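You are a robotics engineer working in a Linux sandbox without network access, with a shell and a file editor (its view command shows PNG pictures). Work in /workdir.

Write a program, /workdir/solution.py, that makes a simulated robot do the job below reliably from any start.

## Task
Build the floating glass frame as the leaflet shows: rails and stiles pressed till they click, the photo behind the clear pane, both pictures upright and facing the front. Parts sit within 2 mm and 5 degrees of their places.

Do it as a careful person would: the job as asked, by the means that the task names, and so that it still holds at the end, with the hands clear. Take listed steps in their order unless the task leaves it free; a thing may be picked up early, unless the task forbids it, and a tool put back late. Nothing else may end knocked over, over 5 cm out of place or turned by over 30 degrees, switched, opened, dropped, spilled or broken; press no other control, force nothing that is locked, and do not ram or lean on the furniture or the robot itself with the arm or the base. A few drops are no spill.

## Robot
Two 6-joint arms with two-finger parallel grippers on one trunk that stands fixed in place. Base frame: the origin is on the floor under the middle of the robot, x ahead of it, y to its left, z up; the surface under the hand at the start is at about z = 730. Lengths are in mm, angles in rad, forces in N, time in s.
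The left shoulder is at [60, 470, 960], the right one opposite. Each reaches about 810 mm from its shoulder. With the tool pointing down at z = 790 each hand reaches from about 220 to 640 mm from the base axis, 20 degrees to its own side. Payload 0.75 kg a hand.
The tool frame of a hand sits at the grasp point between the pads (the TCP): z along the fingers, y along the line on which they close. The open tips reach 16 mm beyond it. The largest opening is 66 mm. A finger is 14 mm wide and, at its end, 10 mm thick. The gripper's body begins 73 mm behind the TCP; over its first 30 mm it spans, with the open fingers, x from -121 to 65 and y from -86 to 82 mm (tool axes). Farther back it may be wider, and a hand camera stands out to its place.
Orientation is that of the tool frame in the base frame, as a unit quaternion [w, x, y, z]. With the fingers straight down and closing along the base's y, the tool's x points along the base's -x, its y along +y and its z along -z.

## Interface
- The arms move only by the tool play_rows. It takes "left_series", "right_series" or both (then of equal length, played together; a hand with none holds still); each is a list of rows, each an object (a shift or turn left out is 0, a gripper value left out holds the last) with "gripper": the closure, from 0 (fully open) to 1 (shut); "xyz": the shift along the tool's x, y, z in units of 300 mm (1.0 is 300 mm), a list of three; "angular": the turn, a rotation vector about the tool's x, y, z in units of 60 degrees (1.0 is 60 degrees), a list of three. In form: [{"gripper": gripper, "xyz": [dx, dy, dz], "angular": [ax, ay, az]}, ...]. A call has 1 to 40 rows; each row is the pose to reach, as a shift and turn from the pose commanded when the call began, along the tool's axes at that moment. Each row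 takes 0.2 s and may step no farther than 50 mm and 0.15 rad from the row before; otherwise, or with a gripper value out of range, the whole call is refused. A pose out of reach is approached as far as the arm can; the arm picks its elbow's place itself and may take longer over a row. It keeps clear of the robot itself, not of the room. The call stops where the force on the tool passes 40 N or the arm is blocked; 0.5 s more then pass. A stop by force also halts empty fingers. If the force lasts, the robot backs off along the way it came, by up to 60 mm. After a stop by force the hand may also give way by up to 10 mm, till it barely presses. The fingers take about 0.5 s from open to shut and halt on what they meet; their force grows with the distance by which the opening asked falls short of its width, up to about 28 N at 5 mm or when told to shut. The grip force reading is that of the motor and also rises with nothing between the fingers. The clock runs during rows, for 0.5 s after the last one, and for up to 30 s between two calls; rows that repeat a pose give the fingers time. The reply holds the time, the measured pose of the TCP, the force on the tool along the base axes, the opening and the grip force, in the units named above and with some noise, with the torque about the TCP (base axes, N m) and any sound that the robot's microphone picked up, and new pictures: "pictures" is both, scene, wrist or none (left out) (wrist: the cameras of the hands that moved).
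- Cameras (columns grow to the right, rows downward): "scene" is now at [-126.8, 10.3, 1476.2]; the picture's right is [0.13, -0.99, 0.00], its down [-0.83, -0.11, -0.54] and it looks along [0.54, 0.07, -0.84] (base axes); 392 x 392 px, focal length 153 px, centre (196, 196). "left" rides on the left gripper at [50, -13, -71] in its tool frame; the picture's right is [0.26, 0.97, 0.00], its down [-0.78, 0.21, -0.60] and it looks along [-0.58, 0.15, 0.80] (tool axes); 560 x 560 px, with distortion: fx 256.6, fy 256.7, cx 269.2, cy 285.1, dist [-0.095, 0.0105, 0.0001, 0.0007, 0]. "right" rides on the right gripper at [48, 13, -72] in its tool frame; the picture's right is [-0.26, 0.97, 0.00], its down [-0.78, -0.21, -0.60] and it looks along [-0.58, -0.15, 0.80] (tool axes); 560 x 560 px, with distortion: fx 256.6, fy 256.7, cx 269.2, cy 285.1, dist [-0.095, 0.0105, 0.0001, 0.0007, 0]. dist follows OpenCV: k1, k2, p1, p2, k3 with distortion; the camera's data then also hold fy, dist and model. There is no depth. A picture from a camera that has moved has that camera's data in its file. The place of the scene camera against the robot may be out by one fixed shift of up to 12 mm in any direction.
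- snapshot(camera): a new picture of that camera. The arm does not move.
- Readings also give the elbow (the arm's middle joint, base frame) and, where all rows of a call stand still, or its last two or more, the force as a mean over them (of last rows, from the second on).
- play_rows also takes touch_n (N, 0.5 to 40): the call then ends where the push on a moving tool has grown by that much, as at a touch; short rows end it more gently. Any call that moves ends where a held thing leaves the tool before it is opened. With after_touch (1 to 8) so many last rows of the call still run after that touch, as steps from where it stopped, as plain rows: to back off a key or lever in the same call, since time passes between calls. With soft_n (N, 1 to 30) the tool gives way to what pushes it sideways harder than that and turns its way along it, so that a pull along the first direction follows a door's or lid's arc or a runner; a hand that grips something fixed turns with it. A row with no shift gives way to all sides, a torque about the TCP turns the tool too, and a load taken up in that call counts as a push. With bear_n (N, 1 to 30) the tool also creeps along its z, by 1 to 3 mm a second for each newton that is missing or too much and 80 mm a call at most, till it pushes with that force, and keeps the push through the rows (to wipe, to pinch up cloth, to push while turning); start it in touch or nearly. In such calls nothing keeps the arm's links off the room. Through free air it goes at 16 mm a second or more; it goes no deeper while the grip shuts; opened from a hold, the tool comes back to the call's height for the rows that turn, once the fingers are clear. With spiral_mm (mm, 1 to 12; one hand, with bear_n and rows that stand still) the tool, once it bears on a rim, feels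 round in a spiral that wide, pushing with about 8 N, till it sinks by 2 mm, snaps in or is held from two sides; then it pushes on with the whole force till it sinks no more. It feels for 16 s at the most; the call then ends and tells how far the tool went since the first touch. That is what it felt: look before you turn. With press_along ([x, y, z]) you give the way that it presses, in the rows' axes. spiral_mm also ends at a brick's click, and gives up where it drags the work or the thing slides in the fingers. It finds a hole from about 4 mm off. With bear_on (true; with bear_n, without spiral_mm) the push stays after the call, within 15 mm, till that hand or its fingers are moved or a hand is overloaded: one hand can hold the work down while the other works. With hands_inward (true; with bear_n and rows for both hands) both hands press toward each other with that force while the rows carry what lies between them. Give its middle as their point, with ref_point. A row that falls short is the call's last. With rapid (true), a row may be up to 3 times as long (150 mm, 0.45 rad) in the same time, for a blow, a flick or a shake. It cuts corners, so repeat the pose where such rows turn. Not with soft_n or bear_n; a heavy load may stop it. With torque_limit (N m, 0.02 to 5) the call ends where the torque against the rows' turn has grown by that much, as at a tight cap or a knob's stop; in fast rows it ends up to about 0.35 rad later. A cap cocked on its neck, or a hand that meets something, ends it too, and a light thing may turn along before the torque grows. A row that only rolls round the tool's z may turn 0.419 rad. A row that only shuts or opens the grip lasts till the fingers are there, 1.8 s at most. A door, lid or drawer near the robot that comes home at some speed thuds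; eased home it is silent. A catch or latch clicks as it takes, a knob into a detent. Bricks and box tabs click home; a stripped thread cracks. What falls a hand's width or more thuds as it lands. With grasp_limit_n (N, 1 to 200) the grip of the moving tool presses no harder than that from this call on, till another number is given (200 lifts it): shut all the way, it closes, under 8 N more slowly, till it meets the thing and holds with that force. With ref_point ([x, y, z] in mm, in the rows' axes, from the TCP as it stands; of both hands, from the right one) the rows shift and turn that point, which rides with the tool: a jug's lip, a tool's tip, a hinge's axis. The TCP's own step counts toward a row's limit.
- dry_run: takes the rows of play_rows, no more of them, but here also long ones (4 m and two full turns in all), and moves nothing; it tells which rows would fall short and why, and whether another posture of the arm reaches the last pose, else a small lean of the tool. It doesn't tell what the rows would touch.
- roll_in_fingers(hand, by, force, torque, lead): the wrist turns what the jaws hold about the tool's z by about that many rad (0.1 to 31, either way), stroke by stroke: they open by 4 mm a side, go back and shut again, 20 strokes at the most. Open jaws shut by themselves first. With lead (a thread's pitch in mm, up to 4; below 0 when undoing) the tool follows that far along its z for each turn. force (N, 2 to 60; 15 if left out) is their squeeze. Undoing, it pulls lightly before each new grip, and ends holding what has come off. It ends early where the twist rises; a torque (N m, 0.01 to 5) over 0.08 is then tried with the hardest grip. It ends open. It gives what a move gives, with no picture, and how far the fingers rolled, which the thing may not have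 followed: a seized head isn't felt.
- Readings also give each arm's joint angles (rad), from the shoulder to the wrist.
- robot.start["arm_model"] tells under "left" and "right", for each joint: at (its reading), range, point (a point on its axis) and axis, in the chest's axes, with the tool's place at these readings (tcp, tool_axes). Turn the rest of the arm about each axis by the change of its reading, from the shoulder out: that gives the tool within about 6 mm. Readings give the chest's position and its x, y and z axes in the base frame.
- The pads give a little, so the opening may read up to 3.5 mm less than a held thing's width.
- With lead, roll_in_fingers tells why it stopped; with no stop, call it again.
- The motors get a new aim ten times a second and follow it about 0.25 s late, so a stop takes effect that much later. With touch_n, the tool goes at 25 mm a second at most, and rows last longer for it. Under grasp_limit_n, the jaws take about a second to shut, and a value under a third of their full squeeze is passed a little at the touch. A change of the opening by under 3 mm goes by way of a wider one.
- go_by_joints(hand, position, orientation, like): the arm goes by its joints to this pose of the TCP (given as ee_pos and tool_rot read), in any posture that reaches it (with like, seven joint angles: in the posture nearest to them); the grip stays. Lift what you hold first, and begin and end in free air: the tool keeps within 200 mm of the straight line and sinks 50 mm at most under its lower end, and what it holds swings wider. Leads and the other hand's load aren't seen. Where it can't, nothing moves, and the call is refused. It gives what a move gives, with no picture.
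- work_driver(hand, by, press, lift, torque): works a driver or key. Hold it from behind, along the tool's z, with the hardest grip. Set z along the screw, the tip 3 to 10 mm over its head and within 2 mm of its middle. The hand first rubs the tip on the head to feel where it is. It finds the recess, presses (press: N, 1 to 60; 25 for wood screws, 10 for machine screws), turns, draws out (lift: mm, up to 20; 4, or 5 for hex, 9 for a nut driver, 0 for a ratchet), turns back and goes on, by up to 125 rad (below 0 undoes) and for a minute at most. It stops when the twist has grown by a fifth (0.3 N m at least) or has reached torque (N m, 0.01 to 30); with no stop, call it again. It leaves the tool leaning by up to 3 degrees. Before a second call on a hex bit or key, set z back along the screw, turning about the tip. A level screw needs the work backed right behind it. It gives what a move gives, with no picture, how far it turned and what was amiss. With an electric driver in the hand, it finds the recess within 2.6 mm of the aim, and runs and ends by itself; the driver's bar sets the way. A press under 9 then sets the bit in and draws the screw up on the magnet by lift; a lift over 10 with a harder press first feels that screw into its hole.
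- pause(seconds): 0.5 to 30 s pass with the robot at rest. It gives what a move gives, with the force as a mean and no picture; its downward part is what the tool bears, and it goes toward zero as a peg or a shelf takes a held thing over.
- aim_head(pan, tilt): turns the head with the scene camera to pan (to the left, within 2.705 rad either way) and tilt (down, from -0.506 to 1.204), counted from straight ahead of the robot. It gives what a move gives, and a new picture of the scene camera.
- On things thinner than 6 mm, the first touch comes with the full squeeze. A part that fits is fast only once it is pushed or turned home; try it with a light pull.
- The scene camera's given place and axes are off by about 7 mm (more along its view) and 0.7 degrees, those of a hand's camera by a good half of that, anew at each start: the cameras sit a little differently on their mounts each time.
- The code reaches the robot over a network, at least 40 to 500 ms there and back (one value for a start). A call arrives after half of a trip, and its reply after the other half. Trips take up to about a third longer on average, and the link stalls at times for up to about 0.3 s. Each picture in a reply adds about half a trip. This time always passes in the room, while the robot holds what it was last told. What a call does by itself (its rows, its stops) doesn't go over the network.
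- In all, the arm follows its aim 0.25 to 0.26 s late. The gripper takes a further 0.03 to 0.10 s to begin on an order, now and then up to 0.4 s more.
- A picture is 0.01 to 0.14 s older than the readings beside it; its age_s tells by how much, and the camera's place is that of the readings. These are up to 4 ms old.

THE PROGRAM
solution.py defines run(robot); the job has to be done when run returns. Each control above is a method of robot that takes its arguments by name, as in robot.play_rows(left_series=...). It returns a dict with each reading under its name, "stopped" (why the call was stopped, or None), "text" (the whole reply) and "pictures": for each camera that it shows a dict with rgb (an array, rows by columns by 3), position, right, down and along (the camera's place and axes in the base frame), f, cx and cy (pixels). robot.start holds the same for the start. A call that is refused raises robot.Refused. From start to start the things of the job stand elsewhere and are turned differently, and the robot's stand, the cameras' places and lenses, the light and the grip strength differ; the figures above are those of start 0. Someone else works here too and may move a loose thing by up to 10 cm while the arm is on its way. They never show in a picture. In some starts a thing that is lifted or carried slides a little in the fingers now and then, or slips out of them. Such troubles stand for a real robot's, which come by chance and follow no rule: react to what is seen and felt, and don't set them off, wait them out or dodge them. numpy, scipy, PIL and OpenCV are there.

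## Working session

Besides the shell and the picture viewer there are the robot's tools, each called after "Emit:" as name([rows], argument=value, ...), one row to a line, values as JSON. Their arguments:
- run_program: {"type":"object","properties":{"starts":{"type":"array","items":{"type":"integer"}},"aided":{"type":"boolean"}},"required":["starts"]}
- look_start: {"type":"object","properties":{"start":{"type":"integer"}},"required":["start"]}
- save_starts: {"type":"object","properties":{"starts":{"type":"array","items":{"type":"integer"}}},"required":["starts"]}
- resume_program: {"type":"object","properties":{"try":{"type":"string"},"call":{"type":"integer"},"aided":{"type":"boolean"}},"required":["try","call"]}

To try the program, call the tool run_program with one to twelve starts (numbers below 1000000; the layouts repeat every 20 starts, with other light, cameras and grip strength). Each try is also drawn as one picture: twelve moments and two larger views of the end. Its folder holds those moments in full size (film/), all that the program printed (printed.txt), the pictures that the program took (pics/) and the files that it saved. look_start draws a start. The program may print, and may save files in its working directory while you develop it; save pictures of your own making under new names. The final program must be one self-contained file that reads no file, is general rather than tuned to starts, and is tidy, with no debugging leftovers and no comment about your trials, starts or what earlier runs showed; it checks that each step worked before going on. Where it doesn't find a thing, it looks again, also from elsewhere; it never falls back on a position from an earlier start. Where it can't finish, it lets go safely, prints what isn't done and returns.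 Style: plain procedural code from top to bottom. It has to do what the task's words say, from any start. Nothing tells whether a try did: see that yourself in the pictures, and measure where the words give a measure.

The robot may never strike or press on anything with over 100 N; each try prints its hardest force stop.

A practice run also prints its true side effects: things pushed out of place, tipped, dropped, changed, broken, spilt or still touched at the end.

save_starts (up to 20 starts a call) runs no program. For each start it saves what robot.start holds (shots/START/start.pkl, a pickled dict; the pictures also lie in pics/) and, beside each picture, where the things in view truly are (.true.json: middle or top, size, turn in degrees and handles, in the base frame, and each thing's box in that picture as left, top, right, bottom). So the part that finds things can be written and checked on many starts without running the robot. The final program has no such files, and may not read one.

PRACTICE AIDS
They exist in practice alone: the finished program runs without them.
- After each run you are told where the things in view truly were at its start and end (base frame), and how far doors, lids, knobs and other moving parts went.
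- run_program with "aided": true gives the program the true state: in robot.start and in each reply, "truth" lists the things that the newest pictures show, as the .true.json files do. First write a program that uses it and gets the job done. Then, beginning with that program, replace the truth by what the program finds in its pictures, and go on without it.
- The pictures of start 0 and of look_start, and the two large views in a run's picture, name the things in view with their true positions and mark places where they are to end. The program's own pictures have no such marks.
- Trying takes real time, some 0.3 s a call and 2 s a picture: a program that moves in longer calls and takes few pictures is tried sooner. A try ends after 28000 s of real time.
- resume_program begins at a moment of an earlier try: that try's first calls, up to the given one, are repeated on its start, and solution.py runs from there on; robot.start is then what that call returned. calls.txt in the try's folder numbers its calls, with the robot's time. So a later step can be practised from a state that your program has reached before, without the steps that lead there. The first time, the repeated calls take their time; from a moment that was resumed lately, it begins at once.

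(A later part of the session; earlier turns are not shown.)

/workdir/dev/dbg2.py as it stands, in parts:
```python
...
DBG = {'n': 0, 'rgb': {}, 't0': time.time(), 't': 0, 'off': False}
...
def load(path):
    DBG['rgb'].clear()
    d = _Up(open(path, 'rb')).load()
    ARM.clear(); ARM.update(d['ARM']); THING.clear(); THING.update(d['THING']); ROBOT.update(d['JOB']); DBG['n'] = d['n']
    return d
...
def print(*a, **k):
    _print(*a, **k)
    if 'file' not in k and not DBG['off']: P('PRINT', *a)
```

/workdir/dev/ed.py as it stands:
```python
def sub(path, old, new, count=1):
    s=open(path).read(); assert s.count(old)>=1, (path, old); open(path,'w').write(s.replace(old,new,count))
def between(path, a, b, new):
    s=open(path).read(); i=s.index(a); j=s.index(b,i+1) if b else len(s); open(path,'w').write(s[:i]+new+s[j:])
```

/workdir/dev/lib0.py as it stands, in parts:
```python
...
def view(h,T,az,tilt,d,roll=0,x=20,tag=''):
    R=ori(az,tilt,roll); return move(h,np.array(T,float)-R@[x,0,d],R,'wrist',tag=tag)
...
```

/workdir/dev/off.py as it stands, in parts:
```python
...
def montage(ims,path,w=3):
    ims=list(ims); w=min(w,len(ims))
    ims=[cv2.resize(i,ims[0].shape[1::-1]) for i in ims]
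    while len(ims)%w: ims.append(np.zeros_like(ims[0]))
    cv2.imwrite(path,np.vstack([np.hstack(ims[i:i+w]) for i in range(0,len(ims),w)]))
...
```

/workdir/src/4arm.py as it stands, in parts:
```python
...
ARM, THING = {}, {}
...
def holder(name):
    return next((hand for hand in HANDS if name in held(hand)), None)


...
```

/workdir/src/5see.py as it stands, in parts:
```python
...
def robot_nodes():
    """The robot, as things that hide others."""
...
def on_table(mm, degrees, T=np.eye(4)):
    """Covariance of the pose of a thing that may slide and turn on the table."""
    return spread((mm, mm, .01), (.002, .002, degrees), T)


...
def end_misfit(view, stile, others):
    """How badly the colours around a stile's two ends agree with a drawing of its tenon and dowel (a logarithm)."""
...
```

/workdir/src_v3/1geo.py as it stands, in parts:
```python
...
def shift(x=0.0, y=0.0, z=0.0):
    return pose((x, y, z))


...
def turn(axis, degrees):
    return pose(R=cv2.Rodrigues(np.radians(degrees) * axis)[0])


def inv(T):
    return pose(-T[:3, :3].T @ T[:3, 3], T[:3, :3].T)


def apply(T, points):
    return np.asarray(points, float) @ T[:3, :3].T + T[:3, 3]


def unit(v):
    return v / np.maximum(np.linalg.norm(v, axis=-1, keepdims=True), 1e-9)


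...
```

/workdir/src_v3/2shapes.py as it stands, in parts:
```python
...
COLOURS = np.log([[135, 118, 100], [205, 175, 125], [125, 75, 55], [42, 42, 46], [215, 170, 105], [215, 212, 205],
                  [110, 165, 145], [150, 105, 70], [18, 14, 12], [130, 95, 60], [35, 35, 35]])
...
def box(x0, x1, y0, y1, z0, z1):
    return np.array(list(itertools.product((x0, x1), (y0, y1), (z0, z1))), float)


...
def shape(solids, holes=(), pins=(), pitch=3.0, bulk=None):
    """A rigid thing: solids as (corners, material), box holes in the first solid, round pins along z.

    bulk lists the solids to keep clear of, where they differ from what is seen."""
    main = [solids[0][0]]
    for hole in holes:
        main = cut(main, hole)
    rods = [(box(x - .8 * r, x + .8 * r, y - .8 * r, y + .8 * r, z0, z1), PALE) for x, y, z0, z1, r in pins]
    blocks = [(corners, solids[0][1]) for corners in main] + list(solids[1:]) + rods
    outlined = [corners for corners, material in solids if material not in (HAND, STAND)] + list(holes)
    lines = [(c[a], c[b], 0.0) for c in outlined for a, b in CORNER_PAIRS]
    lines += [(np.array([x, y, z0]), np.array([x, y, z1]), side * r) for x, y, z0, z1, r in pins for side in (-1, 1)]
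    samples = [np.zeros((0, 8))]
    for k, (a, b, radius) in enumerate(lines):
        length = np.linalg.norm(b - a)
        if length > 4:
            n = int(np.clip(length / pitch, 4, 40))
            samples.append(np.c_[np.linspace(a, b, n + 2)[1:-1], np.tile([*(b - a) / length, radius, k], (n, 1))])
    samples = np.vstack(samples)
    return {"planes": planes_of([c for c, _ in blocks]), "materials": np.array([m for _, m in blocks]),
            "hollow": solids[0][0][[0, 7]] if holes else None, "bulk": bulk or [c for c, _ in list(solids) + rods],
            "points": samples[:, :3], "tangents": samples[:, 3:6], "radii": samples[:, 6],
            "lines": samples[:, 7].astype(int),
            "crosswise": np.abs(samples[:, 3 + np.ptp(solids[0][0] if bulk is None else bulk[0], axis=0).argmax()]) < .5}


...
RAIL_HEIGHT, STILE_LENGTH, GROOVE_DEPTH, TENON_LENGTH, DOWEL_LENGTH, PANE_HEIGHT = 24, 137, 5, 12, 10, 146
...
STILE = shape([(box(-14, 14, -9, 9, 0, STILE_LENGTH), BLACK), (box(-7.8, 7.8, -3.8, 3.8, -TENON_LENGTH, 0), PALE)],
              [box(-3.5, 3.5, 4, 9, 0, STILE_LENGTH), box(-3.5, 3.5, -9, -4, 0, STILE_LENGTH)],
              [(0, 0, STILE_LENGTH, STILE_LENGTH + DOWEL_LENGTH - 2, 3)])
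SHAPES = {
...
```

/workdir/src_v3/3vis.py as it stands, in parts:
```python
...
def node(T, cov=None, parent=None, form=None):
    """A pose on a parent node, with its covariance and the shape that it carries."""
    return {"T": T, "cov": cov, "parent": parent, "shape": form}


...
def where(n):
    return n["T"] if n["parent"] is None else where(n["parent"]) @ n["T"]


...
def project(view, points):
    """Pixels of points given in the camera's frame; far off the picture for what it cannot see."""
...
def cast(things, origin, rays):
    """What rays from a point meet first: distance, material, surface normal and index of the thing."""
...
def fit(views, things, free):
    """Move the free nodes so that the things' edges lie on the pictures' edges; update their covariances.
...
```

```bash
cd /workdir; for r in runs/025_*; do echo "== $r"; grep -n "STAT\|snap\|pop" $r/log.txt | awk '/STAT/||n++>2' | sed -E 's/^[0-9]+://; s/ at \[.*(heard[^]]*)\].*/ \1/' | cut -c1-130 | head -14; done
```

```text
== runs/025_start60
[213 507s] STAT top A left first 1 both 1 k 1 z [2.1 2.1 6.7 6.8] drag [0.1 1. ]
[231 532s] STAT top B left first 1 both 1 k 1 z [1.6 1.7 4.2 4.2] drag [-2.2  1.4]
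[248 555s] STAT top C left first 0 both 0 k 0 z [10.  10.1 10.9 11. ] drag [-0.2 -0.3]
[263 574s] STAT top D left first 1 both 1 k 1 z [2.4 2.4 4.6 4.6] drag [-0.7  1.4]
[279 597s] STAT top A left first 1 both 1 k 1 z [2.  2.1 4.5 4.6] drag [-0.4  0.4]
[293 614s] STAT top B left first 1 both 1 k 0 z [3.4 3.4 5.7 5.7] drag [-0.6  0.7]
[316 643s] STAT top C left first 1 both 1 k 0 z [4.9 5.8 6.2 7.1] drag [-0.1 -0.1]
[334 666s] STAT top D left first 1 both 1 k 1 z [1.9 1.9 5.5 5.5] drag [-0.4  0.5]
[360 703s] STAT top A left first 1 both 1 k 1 z [1.8 1.9 3.8 3.9] drag [-0.5  0.3]
[370 718s]     l 13  heard: snap'
[372 718s] STAT top B left first 1 both 1 k 0 z [1.7 1.7 1.8 1.8] drag [-0.4  0.4]
[402 760s] STAT top C left first 0 both 0 k 0 z [13.3 13.3 14.  14. ] drag [-33.   -6.7]
== runs/025_start61
[222 551s] STAT top C right first 1 both 1 k 0 z [5.5 6.3 6.3 7.1] drag [0.3 0. ]
[240 576s] STAT top D right first 0 both 0 k 0 z [ 9.6  9.6 13.2 13.2] drag [ 0.1 -0.1]
[260 610s] STAT top A right first 1 both 1 k 1 z [0.8 0.8 1.4 1.4] drag [-1.  -0.6]
== runs/025_start63
[196 540s] STAT top D left first 0 both 0 k 0 z [10.8 10.8 13.6 13.6] drag [0.2 0. ]
[209 570s]     l 25  heard: snap'
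[211 570s] STAT top A left first 1 both 1 k 1 z [1.3 1.3 1.6 1.7] drag [0.7 0.1]
[235 610s] STAT top B left first 1 both 1 k 0 z [1.5 1.5 6.6 6.6] drag [14.9 17.9]
[261 656s] STAT top C left first 0 both 0 k 0 z [10.8 11.1 11.5 11.8] drag [-42.3 -23.3]
== runs/025_start64
[221 539s] STAT top B left first 0 both 0 k 0 z [ 9.   9.  11.3 11.3] drag [ 0.1 -0. ]
[237 561s] STAT top C left first 1 both 1 k 0 z [5.1 5.5 5.9 6.3] drag [ 0.1 -0.2]
[252 586s]     l 24  heard: snap'
[254 586s] STAT top D left first 1 both 1 k 1 z [1.4 1.5 1.9 1.9] drag [1.8 1.7]
== runs/025_start66
[239 622s] STAT top C left first 1 both 1 k 0 z [ 4.   4.8 13.5 14.3] drag [-0.1 -0.2]
[266 669s] STAT top D left first 1 both 0 k 3 z [ 2.6  2.7 13.7 13.8] drag [-0.3  0. ]
[283 699s] STAT top A left first 1 both 0 k 1 z [10.6 10.6 13.6 13.6] drag [0.1 0.1]
[301 729s] STAT top B left first 1 both 0 k 1 z [13.3 13.3 13.5 13.5] drag [-0.7  0.3]
[318 755s] STAT top C left first 1 both 1 k 0 z [ 7.4  8.3 13.8 14.7] drag [-0.8 -0.3]
[334 782s] STAT top D left first 1 both 0 k 1 z [12.3 12.4 13.1 13.1] drag [-0.4  0.2]
[351 811s] STAT top A left first 1 both 0 k 1 z [10.8 10.8 13.  13.1] drag [-0.2  0.1]
[371 844s] STAT top B left first 1 both 0 k 1 z [12.  12.1 13.1 13.1] drag [-1.   0.1]
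[386 867s] STAT top C left first 1 both 1 k 0 z [ 7.8  8.7 13.1 13.9] drag [-0.2 -0.1]
[399 886s] STAT top D left first 0 both 0 k 0 z [ 9.   9.1 14.5 14.5] drag [0.1 0.1]
[417 917s] STAT top A left first 1 both 0 k 1 z [10.3 10.3 11.7 11.7] drag [-0.2 -0. ]
[435 946s] STAT top B left first 1 both 0 k 1 z [10.4 10.4 12.4 12.4] drag [0.  0.2]
== runs/025_start68
[180 430s] STAT top A left first 1 both 1 k 1 z [4.8 4.9 5.9 5.9] drag [-0.3  0.4]
[196 451s] STAT top B left first 0 both 0 k 0 z [ 9.7  9.7 11.9 11.9] drag [-0.5 -0.1]
[209 468s] STAT top C left first 1 both 1 k 0 z [5.1 5.9 6.  6.8] drag [-0.1  0. ]
[230 497s] STAT top D left first 1 both 1 k 1 z [2.3 2.3 3.6 3.6] drag [ 0.2 -0.1]
[244 522s]     l 25  heard: snap'
[246 522s] STAT top A left first 1 both 1 k 1 z [0.8 0.8 1.5 1.5] drag [-1.1 -0.3]
[265 545s] STAT top B left first 1 both 1 k 0 z [1.1 1.2 7.8 7.9] drag [11.9 20.9]
== runs/025_start70
== runs/025_start71
== runs/025_start74
[162 411s] STAT top B right first 1 both 1 k 1 z [1.8 1.9 4.5 4.6] drag [-0.6 -0.4]
[178 434s] STAT top C right first 1 both 1 k 0 z [5.2 5.3 6.  6.1] drag [-0.1  0.2]
[198 465s] STAT top D right first 1 both 1 k 1 z [2.2 2.2 7.6 7.6] drag [-0.5 -0.1]
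[214 492s] STAT top A right first 1 both 1 k 1 z [1.6 1.7 4.9 5. ] drag [-0.4 -0.7]
[232 521s] STAT top B right first 1 both 1 k 1 z [2.1 2.1 4.1 4.1] drag [-0.6 -0.4]
[245 540s] STAT top C right first 1 both 1 k 0 z [4.4 5.2 7.4 8.3] drag [0.  0.2]
[259 565s]     r 24  heard: snap'
[261 565s] STAT top D right first 1 both 1 k 1 z [1.6 1.6 2.  2. ] drag [-0.4 -0.4]
== runs/025_start75
[174 448s] STAT top D right first 1 both 1 k 1 z [1.6 1.7 4.8 4.8] drag [-0.6 -1.1]
[193 480s] STAT top A right first 1 both 1 k 1 z [2.1 2.2 4.9 5. ] drag [-0.7 -0.6]
[212 511s] STAT top B right first 1 both 1 k 1 z [1.8 1.9 4.6 4.7] drag [-0.6 -1.9]
[225 529s] STAT top C right first 1 both 1 k 0 z [4.2 4.8 5.  5.7] drag [-0.4 -0.3]
[246 562s] STAT top D right first 1 both 1 k 1 z [1.4 1.4 5.7 5.7] drag [-2.  -1.5]
[267 597s] STAT top A right first 1 both 1 k 1 z [2.2 2.3 8.4 8.4] drag [-2.4 -1.6]
[280 615s] STAT top B right first 0 both 0 k 0 z [12.1 12.1 12.6 12.6] drag [-0.  -0.1]
[295 637s] STAT top C right first 1 both 1 k 0 z [5.1 5.9 6.6 7.4] drag [-0.4 -0.4]
[322 679s]     r 24  heard: snap'
[324 679s] STAT top D right first 1 both 1 k 1 z [2.2 2.2 2.3 2.3] drag [-0.8 -0.6]
== runs/025_start77
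[157 392s] STAT top D right first 0 both 0 k 0 z [11.1 11.2 13.1 13.1] drag [ 0.3 -0.1]
[170 413s]     r 25  heard: snap'
[172 413s] STAT top A right first 1 both 1 k 1 z [2.  2.1 2.1 2.1] drag [-0.1 -0.8]
[197 448s] STAT top B right first 1 both 1 k 0 z [2.4 2.4 4.  4. ] drag [ 8.4 -9.6]
== runs/025_start79
[175 439s] STAT top C left first 1 both 1 k 0 z [5.3 6.2 6.6 7.4] drag [-0.2  0.4]
[192 463s] STAT top D left first 1 both 1 k 1 z [2.2 2.2 4.6 4.6] drag [-0.1  0.2]
[205 486s]     l 25  heard: snap'
[207 486s] STAT top A left first 1 both 1 k 1 z [1.6 1.6 1.7 1.8] drag [-1.2  1.1]
[226 517s] STAT top B left first 1 both 1 k 0 z [0.6 0.7 3.1 3.2] drag [15.4 13.8]
```

```bash
cd /workdir && grep -n "DONE" runs/025_start66/log.txt | cut -c1-150; ./ph 025_start66 "second stile"; ./ph 025_start66 "first stile";  grep "DONE.*stile\|DONE bott" runs/025*/log.txt | cut -c6-150
```

```text
171:[73 198s] DONE bottom rail [-0.09  0.11 -0.05  0.22 -0.06 -0.04] clicks 0
359:[156 433s] DONE first stile [ 0.16  0.77  0.86 -0.12  0.3  -0.2 ] clicks 0
454:[195 523s] DONE second stile [ 0.13 -0.01  0.43  0.05 -0.15 -0.13] clicks 1
165BEGIN 195DONE 
119BEGIN 156DONE 
025_start60/log.txt:[56 158s] DONE bottom rail [-0.13 -0.19 -0.15  0.41 -0.2   0.02] clicks 1
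025_start60/log.txt:[111 276s] DONE first stile [-0.07  0.02  0.49 -0.28 -0.01  0.5 ] clicks 2
025_start60/log.txt:[164 391s] DONE second stile [ 0.12  0.51  1.14 -0.08  0.11  0.25] clicks 3
025_start61/log.txt:[78 205s] DONE bottom rail [ 0.04 -0.15  1.31  0.11 -0.35  0.28] clicks 0
025_start61/log.txt:[147 370s] DONE first stile [ 0.1   0.33  1.98 -0.09 -0.05 -0.05] clicks 1
025_start61/log.txt:[181 447s] DONE second stile [ 0.43 -0.77  0.27  0.2  -0.05 -0.06] clicks 3
025_start63/log.txt:[51 150s] DONE bottom rail [-0.05  0.08  0.07 -0.08  0.22 -0.04] clicks 1
025_start63/log.txt:[105 292s] DONE first stile [ 0.05  1.11  0.53 -0.02  0.16  0.45] clicks 2
025_start63/log.txt:[142 385s] DONE second stile [ 0.18 -0.42  0.39 -0.02  0.16  0.3 ] clicks 3
025_start64/log.txt:[65 191s] DONE bottom rail [-0.38 -0.13  0.34  0.14  0.91 -0.01] clicks 1
025_start64/log.txt:[120 303s] DONE first stile [-0.29  0.33  0.79 -0.07  0.27  0.46] clicks 2
025_start64/log.txt:[153 382s] DONE second stile [-0.19 -0.38  0.26  0.13 -0.02  0.4 ] clicks 3
025_start66/log.txt:[73 198s] DONE bottom rail [-0.09  0.11 -0.05  0.22 -0.06 -0.04] clicks 0
025_start66/log.txt:[156 433s] DONE first stile [ 0.16  0.77  0.86 -0.12  0.3  -0.2 ] clicks 0
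025_start66/log.txt:[195 523s] DONE second stile [ 0.13 -0.01  0.43  0.05 -0.15 -0.13] clicks 1
025_start68/log.txt:[41 121s] DONE bottom rail [-0.1   0.54 -0.49  0.22 -0.28 -0.02] clicks 1
025_start68/log.txt:[94 240s] DONE first stile [-0.31  1.01  0.71 -0.06  0.23 -0.25] clicks 2
025_start68/log.txt:[127 305s] DONE second stile [-0.08  0.26  0.75  0.24 -0.06  0.18] clicks 3
025_start71/log.txt:[37 121s] DONE bottom rail [-0.2   0.07  0.18 -0.04  0.03 -0.  ] clicks 1
025_start74/log.txt:[52 143s] DONE bottom rail [ 0.04 -0.21  0.07 -0.11  0.17  0.18] clicks 1
025_start74/log.txt:[86 226s] DONE first stile [-0.04 -0.11  1.14  0.05 -0.06 -0.1 ] clicks 2
025_start74/log.txt:[121 304s] DONE second stile [ 0.17 -0.45  0.36  0.12 -0.1  -0.29] clicks 3
025_start75/log.txt:[60 179s] DONE bottom rail [-0.18  0.12  0.02 -0.    0.31  0.23] clicks 1
025_start75/log.txt:[94 255s] DONE first stile [ 0.24  0.21  0.57 -0.11  0.16 -0.41] clicks 2
025_start75/log.txt:[131 335s] DONE second stile [ 0.12 -0.14  0.51  0.01 -0.25 -0.09] clicks 3
025_start77/log.txt:[40 135s] DONE bottom rail [-0.54 -0.29  0.34 -0.03  0.57 -0.21] clicks 1
025_start77/log.txt:[74 207s] DONE first stile [-0.34  0.3   0.53  0.14  0.03 -0.4 ] clicks 2
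025_start77/log.txt:[106 274s] DONE second stile [-0.38  0.2   0.59  0.1   0.    0.27] clicks 3
025_start79/log.txt:[38 125s] DONE bottom rail [-0.    0.2  -0.09  0.19  0.16  0.03] clicks 1
025_start79/log.txt:[92 252s] DONE first stile [ 0.2  -0.04  0.97 -0.24  0.03  0.22] clicks 2
025_start79/log.txt:[126 326s] DONE second stile [-0.22 -0.33  0.42  0.12  0.04 -0.21] clicks 3
```

```bash
cd /workdir && ./lq 025_start66 52 74 | tail -22; echo; W=200 ./lq 025_start66 119 157 | tail -32
```

```text
 R low [-0.4 0.3 -0.1] z [-0.1 0.7 0.7] rot [0.4 -0. -0.1]
 RESULT enter True
[54] l 9 F -5.4 3.3 2.9  FOOT low [-1.1 0.9 -0.6] high [-0.8 0.8 -0.5]
 R low [0.1 0.4 -0.5] z [-0.4 -0.1 -0.1] rot [0.2 0.1 -0.]
[57] l 6 F 1.4 -1.5 5.9  FOOT low [0.3 0.3 -0.5] high [0.2 0.3 -0.2]
 R low [0.1 0.5 -0.5] z [-0.4 -0.2 -0.1] rot [0.1 -0.1 0.]
[60] l 6 F 5.2 -5.6 15.9  FOOT low [0.2 0.4 -0.5] high [0.2 0.4 -0.3]
 R low [0.1 0.3 -0.5] z [-0.4 -0.2 -0.1] rot [0.1 -0.1 0.]
[63] l 6 F 5.4 -3.6 20.4  FOOT low [0.1 0.3 -0.5] high [0.1 0.4 -0.3]
 R low [0.1 0.3 -0.4] z [-0.4 -0.1 -0.1] rot [0.1 0.1 0.]
[66] l 6 F 3.6 -2.6 22.6  FOOT low [0. 0.2 -0.6] high [0.2 0.2 -0.1]
 R low [0.1 0.3 -0.4] z [-0.4 -0.1 -0.1] rot [0.1 0. 0.]
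 RESULT push_home True
[69] l 3 F 1.1 -1.4 1.8 [70] l 1 F 3.8 -4.7 -0.5 [71] l 7 F 3.7 -3.2 -1.8  RESULT let_go None
 DONE bottom rail [-0.09 0.11 -0.05 0.22 -0.06 -0.04] clicks 0
 CHECKPOINT in bottom rail
 PLAN first stile right cost 1.3 pad [0. 0. 24.] dir [-1. 0. 0.] camx [-0. 0. -1.] stop [-210.53 -112.49 -5.98 -89.06 -53.95 -89.05] 4.7s
[74] r 1 F 0.2 0.3 0.1 

 CHECKPOINT held first stile
[120] l 40 F 1.2 -1.5 -2.3 [121] r 1 F 0.1 0.9 0.2 [122] r 18 F -2.8 -3.8 0.2  R low [3.2 -3. 41.4] z [42.6 42.9 44.1] rot [-9.4 -5.1 -3.8]
 RESULT carry_over None
[125] l 6 F -0.8 1.5 2.1  R low [2.2 -0.2 21.7] z [22.8 23.3 24.4] rot [-8.8 -5.9 0.8]
 HOVER 2 moves low [3. -2.1 16.7] high [2.8 -2. 19.5]
 R low [2.5 -1.9 16.5] z [17.7 18.1 19.2] rot [-8.9 -5.7 -0.6]
[132] l 5 F -1.6 1.4 1.0  FOOT low [1.7 -0.4 7.7] high [1.5 -0.4 10.4]
[133] l 21 F -2.5 1.9 4.0  FOOT low [-3.7 2.4 0.4] high [-3.7 2.2 0.6]
 R low [-2.5 2. 0.2] z [0.3 0.5 0.6] rot [-0.9 -1.1 -0.2]
 RESULT enter True
[136] l 9 F -2.8 2.9 5.9  FOOT low [0.2 1.7 0.2] high [0.2 1.7 0.3]
 R low [0.1 1.4 0.4] z [0.4 0.5 0.5] rot [0.1 -0.3 -1.2]
[139] l 6 F -1.6 2.1 8.9  FOOT low [0.2 1.2 0.4] high [0.2 1.2 0.4]
 R low [0.5 1.5 0.3] z [0.3 0.3 0.4] rot [-0.1 -0.1 0.8]
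[142] l 6 F -1.4 1.5 13.5  FOOT low [0.8 1.5 0.2] high [0.8 1.5 0.3]
 R low [0.7 1.4 0.2] z [0.2 0.2 0.2] rot [-0. -0.1 -1.2]
[145] l 6 F -1.6 1.8 18.0  FOOT low [0.5 1.2 0.] high [0.5 1.2 0.1]
 R low [0.7 1.5 0.4] z [0.4 0.5 0.5] rot [-0.1 -0.4 1.1]
[148] l 6 F -0.7 0.6 21.0  FOOT low [0.4 1.5 0.4] high [0.4 1.6 0.4]
 R low [0.3 1.3 0.5] z [0.5 0.5 0.5] rot [-0.1 -0. -1.4]
 RESULT push_home True
[151] l 3 F -0.8 -0.8 1.9 [152] l 1 F -0.4 -0.5 0.7 [153] l 7 F 1.0 -1.6 -2.5 [154] l 5 F 3.4 -2.6 -0.4  RESULT let_go None
 DONE first stile [0.16 0.77 0.86 -0.12 0.3 -0.2] clicks 0
 CHECKPOINT in first stile
 PLAN second stile right cost 2.0 pad [0. 0. 50.] dir [-0.91 0. -0.42] camx [0.42 -0. -0.91] stop None 2.9s
[157] r 1 F 0.3 0.3 0.2 
```

```bash
cd /workdir && W=200 ./lq 025_start66 165 196 | tail -22; echo; ./ph 023_start57 "second stile"; grep "DONE" runs/023_start57/log.txt; grep -n "heard" runs/023_start57/log.txt | cut -c1-150
```

```text
 CHECKPOINT held second stile
[166] l 20 F 2.2 -0.1 -1.2 [167] r 40 F -2.7 -6.6 0.8 [168] r 7 F 0.4 0.6 -0.3 [169] l 1 F 0.9 -0.1 -1.0 [170] l 18 F 0.5 0.2 -0.2  R low [3. 5.3 38.9] z [40.2 40.8 42.1] rot [9.5 -7. 0.9]
 RESULT carry_over None
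[173] r 6 F -3.6 -5.2 0.0  R low [2.9 1.3 21.6] z [22.8 23.3 24.4] rot [8.8 -5.9 0.5]
 HOVER 3 moves low [1.7 1.8 16.7] high [1.5 1.8 19.4]
 R low [1.3 2.1 16.6] z [17.7 18.2 19.3] rot [8.5 -5.9 0.8]
[181] r 5 F -3.2 -7.2 4.6  FOOT low [1.2 3.7 11.8] high [1. 3.7 14.6]
[182] r 21 F -0.9 -5.6 3.0  FOOT low [-0.7 -0.6 2.9] high [-0.7 -0.6 3.3]
 R low [-0.2 -0.4 2.1] z [2.3 2.4 2.6] rot [1.4 -0.9 0.2]
 RESULT enter True
[185] r 9 F -3.4 -5.9 4.9  FOOT low [0.2 -0.1 1.2] high [0.2 -0.1 1.3]
 R low [0.5 -0.1 1.] z [1. 1.1 1.1] rot [-0.5 -0.2 -0.1]
[188] r 6 F -6.0 -10.3 10.0 ['heard: snap']  FOOT low [0.3 -0. -0.1] high [0.4 -0.1 -0.1]
 R low [0.6 -0.4 -0.3] z [-0.3 -0.3 -0.3] rot [-0. -0. -0.1]
 RESULT push_home True
[191] r 3 F -3.9 -8.9 -2.0 [192] r 1 F -2.6 -3.7 0.2 [193] r 7 F 3.1 7.3 -2.8  RESULT let_go None
 DONE second stile [0.13 -0.01 0.43 0.05 -0.15 -0.13] clicks 1
 CHECKPOINT in second stile
 PLAN top rail right cost 0.0 pad [0. 0. 10.] dir [0. 0. -1.] camx [-0. -1. -0.] stop [-181.43 -105.57 -19.98 0.02 0. -19.73] 8.4s
[196] r 1 F 0.8 0.5 -1.9 

95BEGIN 129DONE 
[36 122s] DONE bottom rail [-0.34 -0.57  0.06 -0.01  0.94 -0.17] clicks 1
[75 221s] DONE first stile [-0.32 -0.04  0.75  0.12  0.09 -0.47] clicks 2
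[129 351s] DONE second stile [ 0.37  0.15  0.13  0.03 -0.2   0.01] clicks 2
[291 628s] DONE photo pane [-1.9  -0.06  0.09 -0.1  -0.34  0.58] clicks 2
70:[29 115s]     l 21  at [456.88   9.12 779.36] F [-5.9, 5.5, 8.0] op 27.2  ['heard: snap'] 
173:[68 213s]     r 9  at [444.59  62.18 817.09] F [-2.2, -9.3, 5.5] op 17.4  ['heard: snap'] 
```

```bash
cd /workdir && cat dev/zoom.py | head -20; python dev/zoom.py 025_start66 "(-26,57,20)" 45 135 150 156 195 && W=250 ./lg 025_start66 133 156 'miss \[' | grep -v innov | grep "LOOK\|moved" | head -30
```

```text
# zoom.py RUN call x,y,z(in plinth frame) half_mm [more calls] : crops around a point
exec(open('dev/off.py').read()); exec(open('dev/dbg2.py').read()); DBG['off']=True
run=sys.argv[1]; p=np.array(eval(sys.argv[2]),float); half=float(sys.argv[3]); ims=[]
for c in sys.argv[4:]:
    d=load('runs/%s/seen_%03d.pkl'%(run,int(c)))
    for h in d['hands']:
        v=ARM[h]['view']; C=where(v['node']); w=apply(where(THING['plinth']),p)
        f=unit(w-C[:3,3]); r=unit(np.cross(f,Z)); u=np.cross(f,r)
        g=np.linspace(-half,half,420); pts=w+g[None,:,None]*r+g[:,None,None]*u
        px=project(v,apply(inv(C),pts.reshape(-1,3))).reshape(420,420,2).astype(np.float32)
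        im=cv2.remap(v['image']-12,px,None,cv2.INTER_CUBIC); im=(255*np.clip(im/255,0,1)**.7).astype(np.uint8)[...,::-1].copy()
        cv2.putText(im,'%s %s d=%.0f %s'%(c,h,np.linalg.norm(w-C[:3,3]),f.round(1)),(5,18),0,.5,(0,255,255),1); ims.append(im)
montage(ims,'pics/a.png',4)
[135 403s] LOOK ['left', 'right'] ['first stile'] 0.9s plinth 309/328 board 32/37 photo 90/90 clear 91/91 backdr 14/14 bottom 217/226 second 34/36 first 126/126(1/1)
[135 403s] first stile moved [-0.62 -0.07 -0.14 0. 0.44 0.36] at [-28.59 59.1 17.51 -1.74 1.44 179.78] sd [0.4 0.1 0.19 0.07 0.28 0.35]
[138 407s] LOOK ['left', 'right'] ['first stile'] 1.0s plinth 340/356 board 34/38 photo 72/72 clear 90/96 backdr 14/14 bottom 204/205 second 33/36 first 130/130(0/0)
[138 407s] first stile moved [0.02 0.26 0.27 0.01 0.05 -0.93] at [-25.58 58.14 17.57 -0.52 -0.15 178.77] sd [0.48 0.23 0.18 0.11 0.33 0.74]
[141 411s] LOOK ['left', 'right'] ['first stile'] 1.0s plinth 335/352 board 33/37 photo 86/86 clear 90/98 backdr 14/14 bottom 206/206 second 36/37 first 117/117(0/0)
[141 411s] first stile moved [-0.2 -0.24 -0.1 0.01 0.04 0.91] at [-25.29 58.76 17.31 0.16 -0.12 -179.16] sd [0.44 0.11 0.17 0.08 0.32 0.35]
[144 416s] LOOK ['left', 'right'] ['first stile'] 1.1s plinth 338/354 board 32/37 photo 76/76 clear 90/99 backdr 13/13 bottom 209/210 second 34/36 first 131/131(0/0)
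[144 416s] first stile moved [0.29 0.26 0.02 -0.01 -0.2 -1.1] at [-25.25 58.45 17.18 -0.09 0.01 178.79] sd [0.49 0.23 1.06 0.11 0.34 0.77]
[147 420s] LOOK ['left', 'right'] ['first stile'] 1.0s plinth 334/350 board 33/37 photo 73/73 clear 90/96 backdr 13/13 bottom 201/201 second 35/36 first 119/119(0/0)
[147 420s] first stile moved [-0.35 -0.34 0.28 -0.01 0.22 1.09] at [-25.12 58.88 17.41 0.57 -0.15 -178.86] sd [0.45 0.11 1.37 0.08 0.31 0.35]
[150 424s] LOOK ['left', 'right'] ['first stile'] 1.0s plinth 339/357 board 33/37 photo 76/76 clear 90/99 backdr 13/13 bottom 212/212 second 36/37 first 128/128(0/0)
[150 424s] first stile moved [0.13 0.34 0.07 -0. 0.05 -1.19] at [-25.58 58.33 17.52 -0.06 0.16 178.65] sd [0.5 0.23 0.23 0.11 0.34 0.77]
[156 433s] LOOK ['left', 'right'] ['first stile'] 1.3s plinth 421/446 board 39/51 photo 413/420 clear 276/285 backdr 21/28 bottom 265/275 second 34/36 first 237/240(11/13)
[156 433s] first stile moved [-0.16 -0.77 0.86 0.12 -0.3 -0.2] at [-25.84 57.77 17.86 0.46 0.19 179.8] sd [0.21 0.17 0.13 0.11 0.16 0.35]
```

View /workdir/pics/a.png

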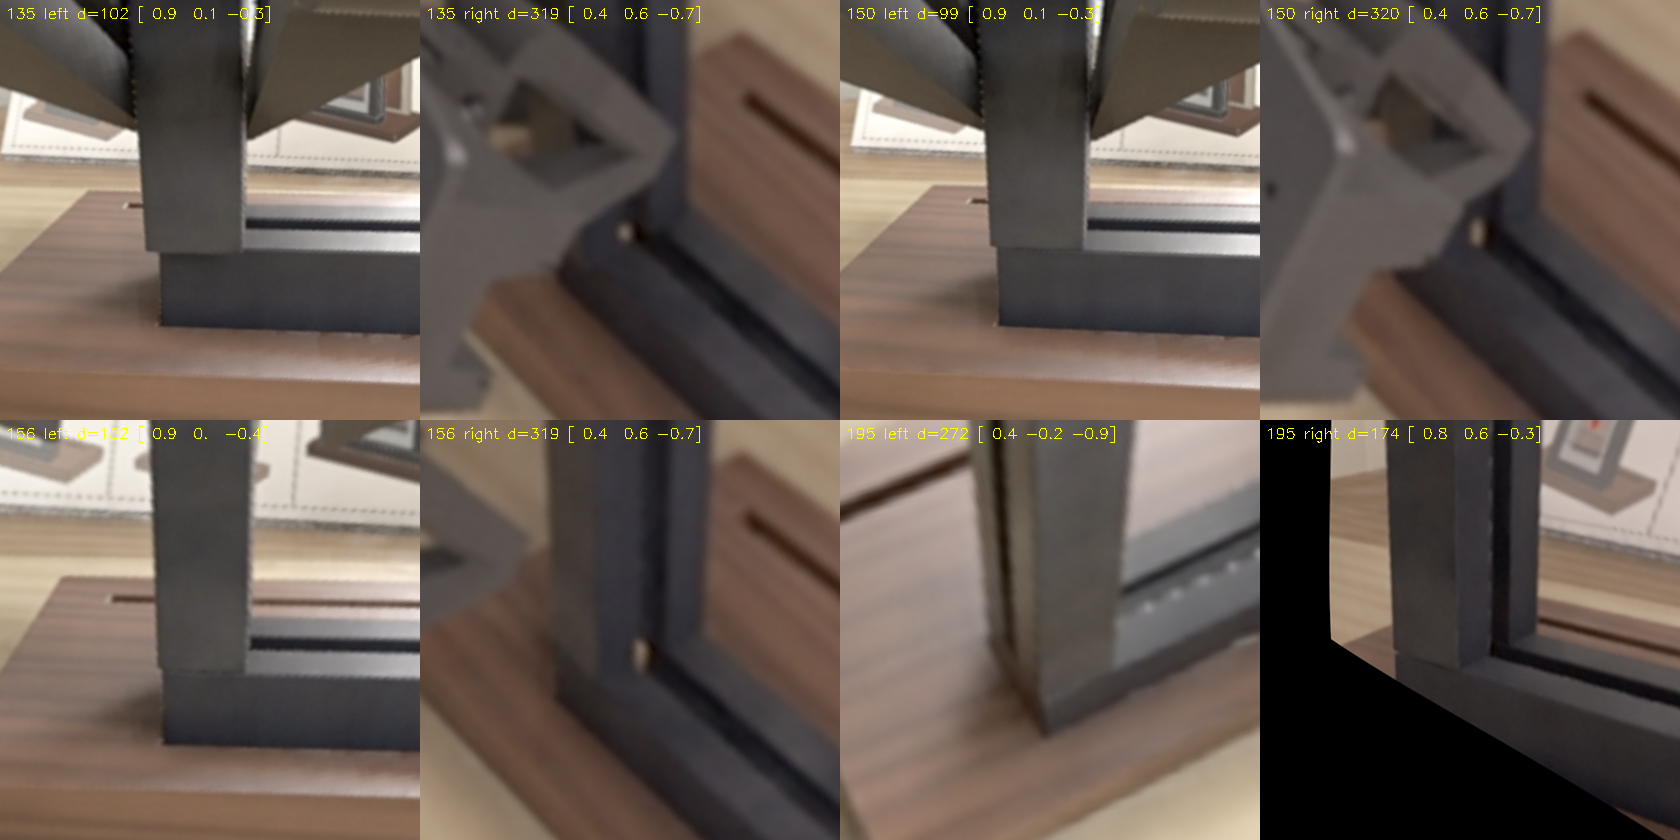

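```bash
cd /workdir && W=220 ./lg 025_start66 73 119 'miss \[|innov' | grep "PLAN\|PRINT\|LOOK\|first stile moved" | cut -c1-200; grep -n "PLAN\|PRINT" runs/023_start57/log.txt | cut -c1-160 | head -12
```

```text
[73 198s] LOOK ['left', 'right'] ['bottom rail'] 1.1s plinth 388/404 board 51/67 photo 144/146 clear 17/33 backdr 8/8 bottom 325/339(62/62)
[73 198s] PLAN first stile right cost 1.3 pad [0. 0. 24.] dir [-1. 0. 0.] camx [-0. 0. -1.] stop [-210.53 -112.49 -5.98 -89.06 -53.95 -89.05] 4.7s
[76 212s] LOOK ['right'] ['first stile'] 0.6s plinth 28/28 board 2/2 first 156/157(42/43) second 125/127 top ra 51/51
[76 212s] first stile moved [0. -0.9 -0.24 -0.21 0. 0.] at [-47.6 -242.85 -6. -2.9 -89.96 -2.91] sd [0.02 0.37 0.35 0.16 0. 0.]
[79 216s] LOOK ['right'] ['first stile'] 0.6s plinth 8/8 first 178/179(37/38) second 76/83 top ra 40/40
[79 216s] first stile moved [-0. 0.09 -0.15 0.08 -0. 0.] at [-47.44 -242.77 -6. -2.84 -89.96 -2.84] sd [0.02 0.25 0.23 0.11 0.01 0.01]
[84 224s] LOOK ['right'] ['first stile'] 0.5s plinth 27/27 board 4/4 first 63/64(33/33) second 78/78 top ra 54/54
[84 224s] first stile moved [0.15 0.14 -0.19 0.21 0.16 0.74] at [-47.68 -244.3 28.08 -3.56 -89.9 -2.1] sd [0.33 0.06 0.07 0.11 0.23 0.3]
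[87 238s] LOOK ['right'] ['first stile'] 0.6s plinth 8/8 board 7/7 first 71/71(29/29) second 170/171
[87 238s] first stile moved [-0.55 0.12 0.22 0.01 0.3 -0.39] at [-210.13 -111.73 32.12 -88.76 -54.42 -89.68] sd [0.31 0.05 0.07 0.1 0.2 0.22]
[92 247s] LOOK ['right'] ['first stile'] 1.0s plinth 14/14 board 7/7 first 121/132(37/39) second 164/165
[92 247s] first stile moved [-0. -0.27 -0.59 0. -0. 0.] at [-210.95 -113.06 -5.99 -89.03 -53.97 -89.03] sd [0.01 0.35 0.4 0.13 0. 0.]
[92 247s] PLAN first stile left cost 0.7 pad [0. 0. 34.] dir [-0.82 0. -0.57] camx [0.57 -0. -0.82] stop None 1.3s
[96 260s] LOOK ['left'] ['first stile'] 2.5s first 1/102(1/25) second 88/88
[96 260s] first stile moved [0. 0. 0. 0. 0. 0.] at [-210.95 -113.06 -5.99 -89.03 -53.97 -89.03] sd [0.02 2.03 2.04 0.52 0. 0.]
[96 260s] PRINT the first stile is not where it was; trying again
[102 276s] LOOK ['left'] () 0.7s plinth 291/301 board 51/52 bottom 158/158 second 112/113 top ra 80/80
[104 295s] LOOK ['left'] () 0.7s plinth 245/279 board 60/66 photo 629/645 clear 302/310 backdr 132/146 bottom 159/165 second 112/112 top ra 37/37
[106 315s] LOOK ['left'] () 0.8s plinth 252/294 board 21/38 photo 175/178 clear 40/42 backdr 328/352 bottom 143/155 second 154/154 top ra 79/79
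[108 330s] LOOK ['left'] () 0.3s plinth 242/301 board 22/44 backdr 147/153 bottom 151/165 second 204/204 top ra 108/108
[110 344s] LOOK ['left'] () 0.3s plinth 242/301 board 18/40 bottom 139/155 second 202/202 top ra 108/108
[110 344s] PLAN first stile left cost 0.5 pad [0. 0. 24.] dir [-0.82 0. -0.57] camx [0.57 -0. -0.82] stop None 1.9s
[113 353s] LOOK ['left'] ['first stile'] 0.7s plinth 180/185 board 8/8 bottom 110/110 first 94/111(17/17)
[113 353s] first stile moved [-0. -0.36 0.16 0.32 -0. -0.] at [-72.4 56.46 -5.97 48.78 -80.09 48.77] sd [0.02 0.2 0.27 0.12 0. 0.]
[116 357s] LOOK ['left'] ['first stile'] 0.5s plinth 150/150 board 1/1 bottom 96/96 first 73/100(9/12)
[116 357s] first stile moved [-0. 0.08 -0.06 -0.02 -0. -0.] at [-72.47 56.57 -5.99 48.77 -80.09 48.76] sd [0.02 0.16 0.2 0.1 0. 0.]
[119 362s] LOOK ['left'] ['first stile'] 1.0s plinth 147/151 board 11/11 bottom 87/90 first 54/60(7/11)
[119 362s] first stile moved [-1.98 -0.57 -0.62 0.04 1.38 3.9] at [-73.18 59.19 24.02 45.98 -80.76 51.85] sd [0.79 0.17 0.29 0.1 0.68 0.91]
15:[7 43s] PLAN bottom rail left cost 1.0 pad [ 0.  0. 17.] dir [ 0.   -0.64 -0.77] camx [-0.    0.77 -0.64] stop None 4.2s
94:[36 122s] PRINT The bottom rail is in its place.
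95:[36 122s] PLAN first stile right cost 0.7 pad [ 0.  0. 34.] dir [-0.91  0.   -0.42] camx [ 0.42 -0.   -0.91] stop None 2.9s
193:[75 221s] PRINT The first stile is in its place.
194:[75 221s] PLAN second stile right cost 0.5 pad [ 0.  0. 24.] dir [-0.91  0.   -0.42] camx [ 0.42 -0.   -0.91] stop None 1.5s
201:[78 234s] PRINT the second stile is not where it was; trying again
213:[86 264s] PLAN second stile right cost 0.5 pad [ 0.  0. 24.] dir [ 0.91  0.   -0.42] camx [-0.42  0.   -0.91] stop None 2.8s
322:[129 351s] PRINT The second stile is in its place.
323:[129 351s] PLAN photo pane left cost 0.6 pad [  0.   0. 134.] dir [ 0.   -0.57 -0.82] camx [-0.    0.82 -0.57] stop None 3.7s
612:[240 548s] PRINT the photo pane does not go into its seat; trying again
741:[291 628s] PRINT The photo pane is in its place.
742:[291 628s] PLAN clear pane left cost 0.8 pad [  0.   0. 141.] dir [ 0.    0.34 -0.94] camx [-0.    0.94  0.34] stop None 1.5s
```

```bash
cd /workdir && cat > dev/g8.py <<'EOF'
exec(open('dev/off.py').read()); exec(open('dev/dbg2.py').read()); DBG['off']=True
def crops(view, stile, others):
    camera=where(view["node"]); out=[]
    grid = np.mgrid[-16:17, -16:17].reshape(2, -1).T
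    for end in apply(where(stile), [[0, 0, -3], [0, 0, STILE_LENGTH + 3]]):
        points = end + grid @ camera[:3, :2].T
        pixels = project(view, apply(inv(camera), points)).astype(np.float32)
        _, material, normal, _ = cast([stile] + others, camera[:3, 3], unit(points - camera[:3, 3]))
        im=cv2.remap(view['image'],pixels[None],None,cv2.INTER_LINEAR)[0].reshape(33,33,3)
        out.append((im-12,np.exp(COLOURS[material]).reshape(33,33,3)))
    return out
rows=[]
for run,ref,name,calls in (('025_start66',113,'first stile',(102,104,106,108,110,113,116)),('023_start57',89,'second stile',(82,84,86,89))):
    import glob
    fs=sorted(glob.glob('runs/%s/seen_*.pkl'%run)); f=[f for f in fs if int(f[-7:-4])>=ref][0]
    load(f); T=inv(where(THING['plinth']))@where(THING[name])
    for c in calls:
        f=[f for f in fs if int(f[-7:-4])>=c][0]; d=load(f); view=ARM[d['hands'][0]]['view']; THING.pop(name,None)
        others=list(THING.values())+robot_nodes(); W=where(THING['plinth'])@T
        a=node(W,on_table(2,1,W),form=STILE); cnt=fit([view],[a]+others,[a])[0]
        b=node(a['T']@shift(z=STILE_LENGTH)@turn(Y,180),on_table(2,1,W),form=STILE); cb=fit([view],[b]+others,[b])[0]
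        A,B=crops(view,a,others),crops(view,b,others)[::-1]
        row=np.hstack([A[0][0],A[0][1],B[0][1],A[1][0],A[1][1],B[1][1]]); row=cv2.resize(np.clip(row,0,255).astype(np.uint8)[...,::-1],None,fx=4,fy=4,interpolation=cv2.INTER_NEAREST)
        txt='%s %s ev %.2f %d/%d %d/%d'%(run[-2:],f[-7:-4],end_misfit(view,b,others)-end_misfit(view,a,others),*cnt[:2],*cb[:2]); print(txt)
        cv2.putText(row,txt,(2,14),0,.5,(0,255,255),1); rows.append(row)
montage(rows,'pics/a.png',2)
EOF
python dev/g8.py
```

```text
66 102 ev -0.39 159/185 166/171
66 104 ev -0.86 143/163 155/156
66 106 ev -0.08 163/166 162/166
66 108 ev 0.16 143/144 150/150
66 110 ev 0.14 94/94 93/93
66 113 ev -0.36 104/124 109/132
66 116 ev -0.19 75/102 67/96
57 084 ev -0.54 92/92 92/92
57 084 ev -0.54 92/92 92/92
57 086 ev -0.69 134/134 139/139
57 089 ev -0.58 86/114 88/115<string>:1020: RuntimeWarning: divide by zero encountered in log
<string>:1021: RuntimeWarning: invalid value encountered in subtract
```

View /workdir/pics/a.png

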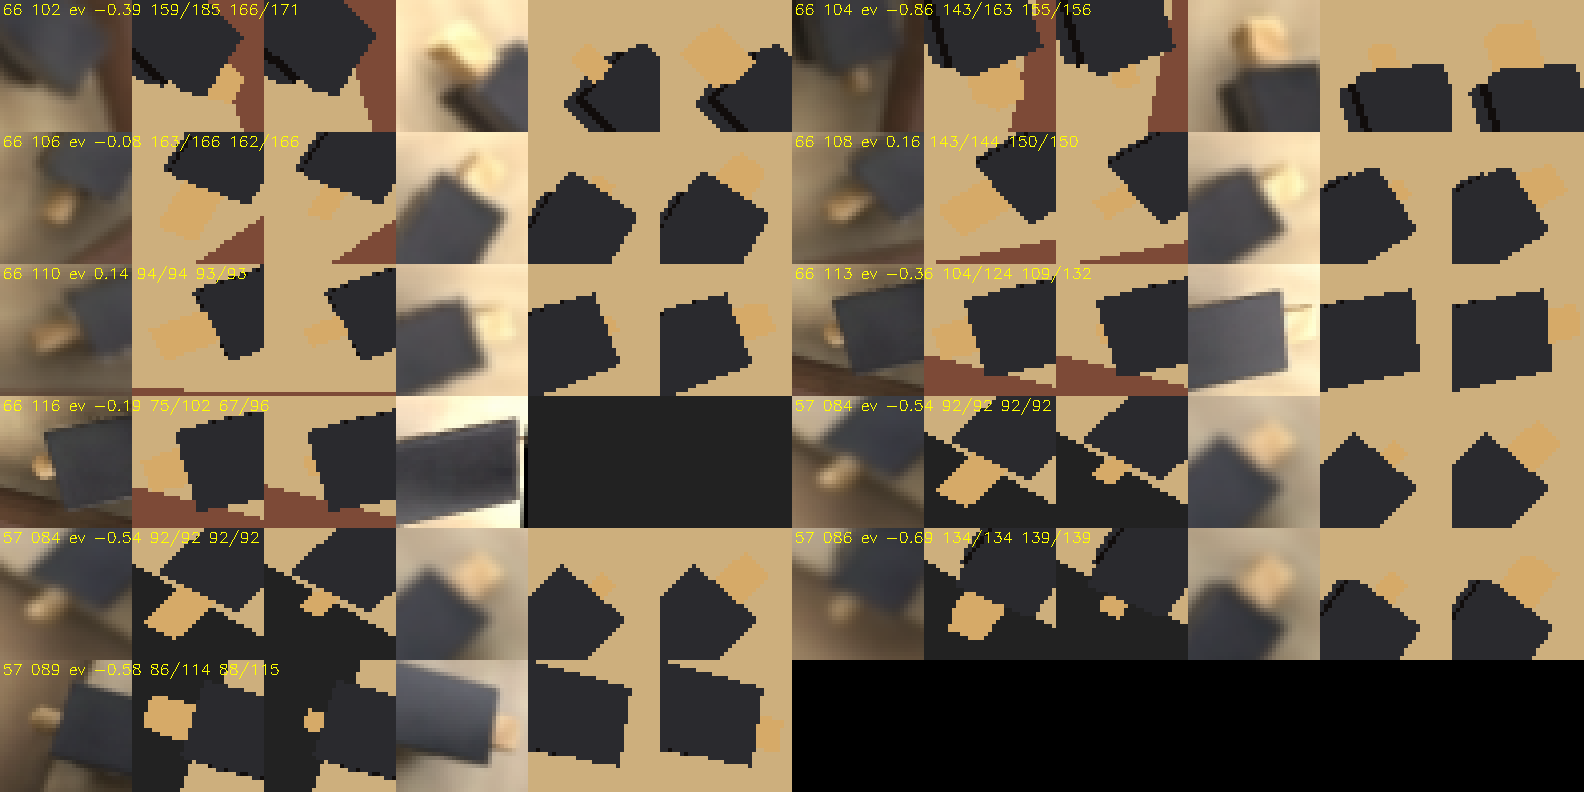

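```bash
cd /workdir && python - <<'EOF'
exec(open('dev/ed.py').read())
sub('src/2shapes.py','STILE_LENGTH + DOWEL_LENGTH - 2, 3)','STILE_LENGTH + DOWEL_LENGTH, 3)')
sub('src/2shapes.py','box(x - .8 * r, x + .8 * r, y - .8 * r, y + .8 * r, z0, z1)','box(x - .85 * r, x + .85 * r, y - .85 * r, y + .85 * r, z0, z1)')
EOF
cat > dev/g9.py <<'EOF'
exec(open('dev/off.py').read()); exec(open('dev/dbg2.py').read()); DBG['off']=True
import glob,re,warnings; warnings.simplefilter('ignore')
def ev(view,T,others):
    a=node(T,None,form=STILE); b=node(T@shift(z=STILE_LENGTH)@turn(Y,180),None,form=STILE)
    return end_misfit(view,b,others)-end_misfit(view,a,others)
for r in sorted(glob.glob('runs/023_*')+glob.glob('runs/025_*')):
    out=[]; log=open(r+'/log.txt').read()
    for c,h,n in re.findall(r"\[(\d+) \d+s\] LOOK \['(\w+)'\] \['(\w+ stile)'\]",log):
        load('%s/seen_%03d.pkl'%(r,int(c)))
        if holder(n): continue
        view=ARM[h]['view']; others=[t for k,t in THING.items() if k!=n]+robot_nodes()
        out.append('%s%s:%.2f'%(n[0],c,ev(view,THING[n]['T'],others)))
    print(r[5:],' '.join(out),flush=True)
EOF
(python dev/g8.py 2>&1 | grep ev; timeout 500 python dev/g7.py s1 | sed 's/np.float64//g; s/[()]//g') > /tmp/a.txt & timeout 500 python dev/g9.py > /tmp/b.txt; wait; cat /tmp/a.txt /tmp/b.txt
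```

```text
66 102 ev -0.35 153/187 166/171
66 104 ev -0.72 148/163 155/156
66 106 ev -0.29 164/166 165/168
66 108 ev -0.08 143/144 150/150
66 110 ev -0.04 96/96 93/93
66 113 ev -0.43 103/124 103/127
66 116 ev -0.18 75/102 63/94
57 084 ev -0.36 92/92 92/92
57 084 ev -0.36 92/92 92/92
57 086 ev -0.52 134/134 139/139
57 089 ev -0.53 85/113 88/115
'B', 's1' [-0.04, -0.03, -0.02, -0.02, -0.01, 0.0, 0.0, -0.0, 0.01, 0.01, 0.01, 0.01, 0.02, 0.03, 0.03, 0.03, 0.03]
'T', 's1' [-0.14, -0.13, -0.12, -0.1, -0.07, -0.05, -0.05, -0.03, -0.03, -0.03, -0.03, -0.02, -0.02, -0.01, 0.0, -0.0, 0.01]
'S', 's0' [0.09, 0.09, 0.14, 0.15, 0.17, 0.17, 0.18, 0.18, 0.2, 0.2, 0.2, 0.22, 0.23, 0.23, 0.23, 0.23, 0.24, 0.24, 0.25, 0.25, 0.26, 0.27, 0.27, 0.28, 0.3, 0.3, 0.31, 0.31, 0.32, 0.32, 0.32, 0.32, 0.32, 0.33, 0.34, 0.35, 0.35, 0.36, 0.36, 0.38, 0.39, 0.39, 0.4, 0.41, 0.41, 0.41, 0.42, 0.42, 0.42, 0.43, 0.44, 0.44, 0.44, 0.46, 0.49, 0.51, 0.56, 0.76]
'T', 's0' [-0.03, 0.01, 0.01, 0.02]
'B', 's0' [-0.05, -0.03, -0.02, -0.0, -0.0]
023_start40 f77:0.02 f80:0.00 f90:0.05 f94:0.28 f97:0.27 s125:0.49 s128:0.50 s142:0.62 s145:0.63 s148:0.55
023_start41 f65:0.51 f68:0.51 f79:0.94 f83:0.79 f86:0.65 s115:0.66 s118:0.62
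023_start42 f62:0.45 f65:0.51 f76:0.83 f80:0.46 f83:0.40 s113:0.80 s117:0.75
023_start43 f66:0.03 f69:0.00 f82:0.12 f86:0.90 f89:0.86 s116:0.43 s119:0.41
023_start44 
023_start46 f63:0.09 f66:0.04 f77:0.30 f80:0.25 f92:0.49 f96:0.57 f99:0.42 s131:0.56 s134:0.49
023_start48 f67:0.00 f70:0.00 s104:0.04 s108:0.00 s121:0.04 s125:0.24 s128:0.38
023_start50 f49:0.04 f52:0.23 f64:0.43 f68:0.49 f71:0.35 f87:0.51 f90:0.46 f93:0.40 s124:0.30 s127:0.34
023_start51 
023_start54 f60:0.43 f63:0.55 f75:0.59 f78:0.69 f81:0.80 s107:0.40 s110:0.50 s123:0.23 s126:0.47 s129:0.44
023_start57 f39:0.81 f42:0.76 s78:-0.02 s89:-0.54 s92:-0.15
023_start59 f43:0.12 f46:0.17 f57:0.63 f61:0.99 f64:0.97
025_start60 f61:0.40 f64:0.38 f77:0.66 f81:0.87 f84:0.69 s114:0.40 s117:0.39 s130:0.80 s134:0.72 s137:0.67
025_start61 f82:0.33 f85:0.45 f97:0.54 f101:-0.02 f110:0.51 f113:0.62 s150:0.65 s153:0.49
025_start63 f55:0.70 f58:0.72 f70:0.50 f74:0.66 f77:0.62 s109:0.80 s112:0.73
025_start64 f68:0.54 f71:0.62 f82:0.71 f86:0.58 f89:0.46 s124:0.72 s127:0.64
025_start66 f76:0.48 f79:0.59 f92:0.69 f96:0.03 f113:-0.39 f116:-0.27 s159:0.76 s162:0.58
025_start68 f45:0.44 f48:0.46 f59:0.40 f63:0.00 f66:0.00 s98:0.31 s101:0.32
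025_start70 
025_start71 f41:0.19 f44:0.30 f57:0.29 f61:0.29 f64:0.06
025_start74 f56:0.36 f59:0.30 s89:0.52 s92:0.42
025_start75 f63:0.39 f66:0.26 s97:0.48 s100:0.33
025_start77 f43:1.04 f46:0.89 s77:0.83 s80:0.75
025_start79 f43:0.33 f46:0.37 f56:0.60 f60:0.46 f63:0.45 s95:0.73 s98:0.71
```

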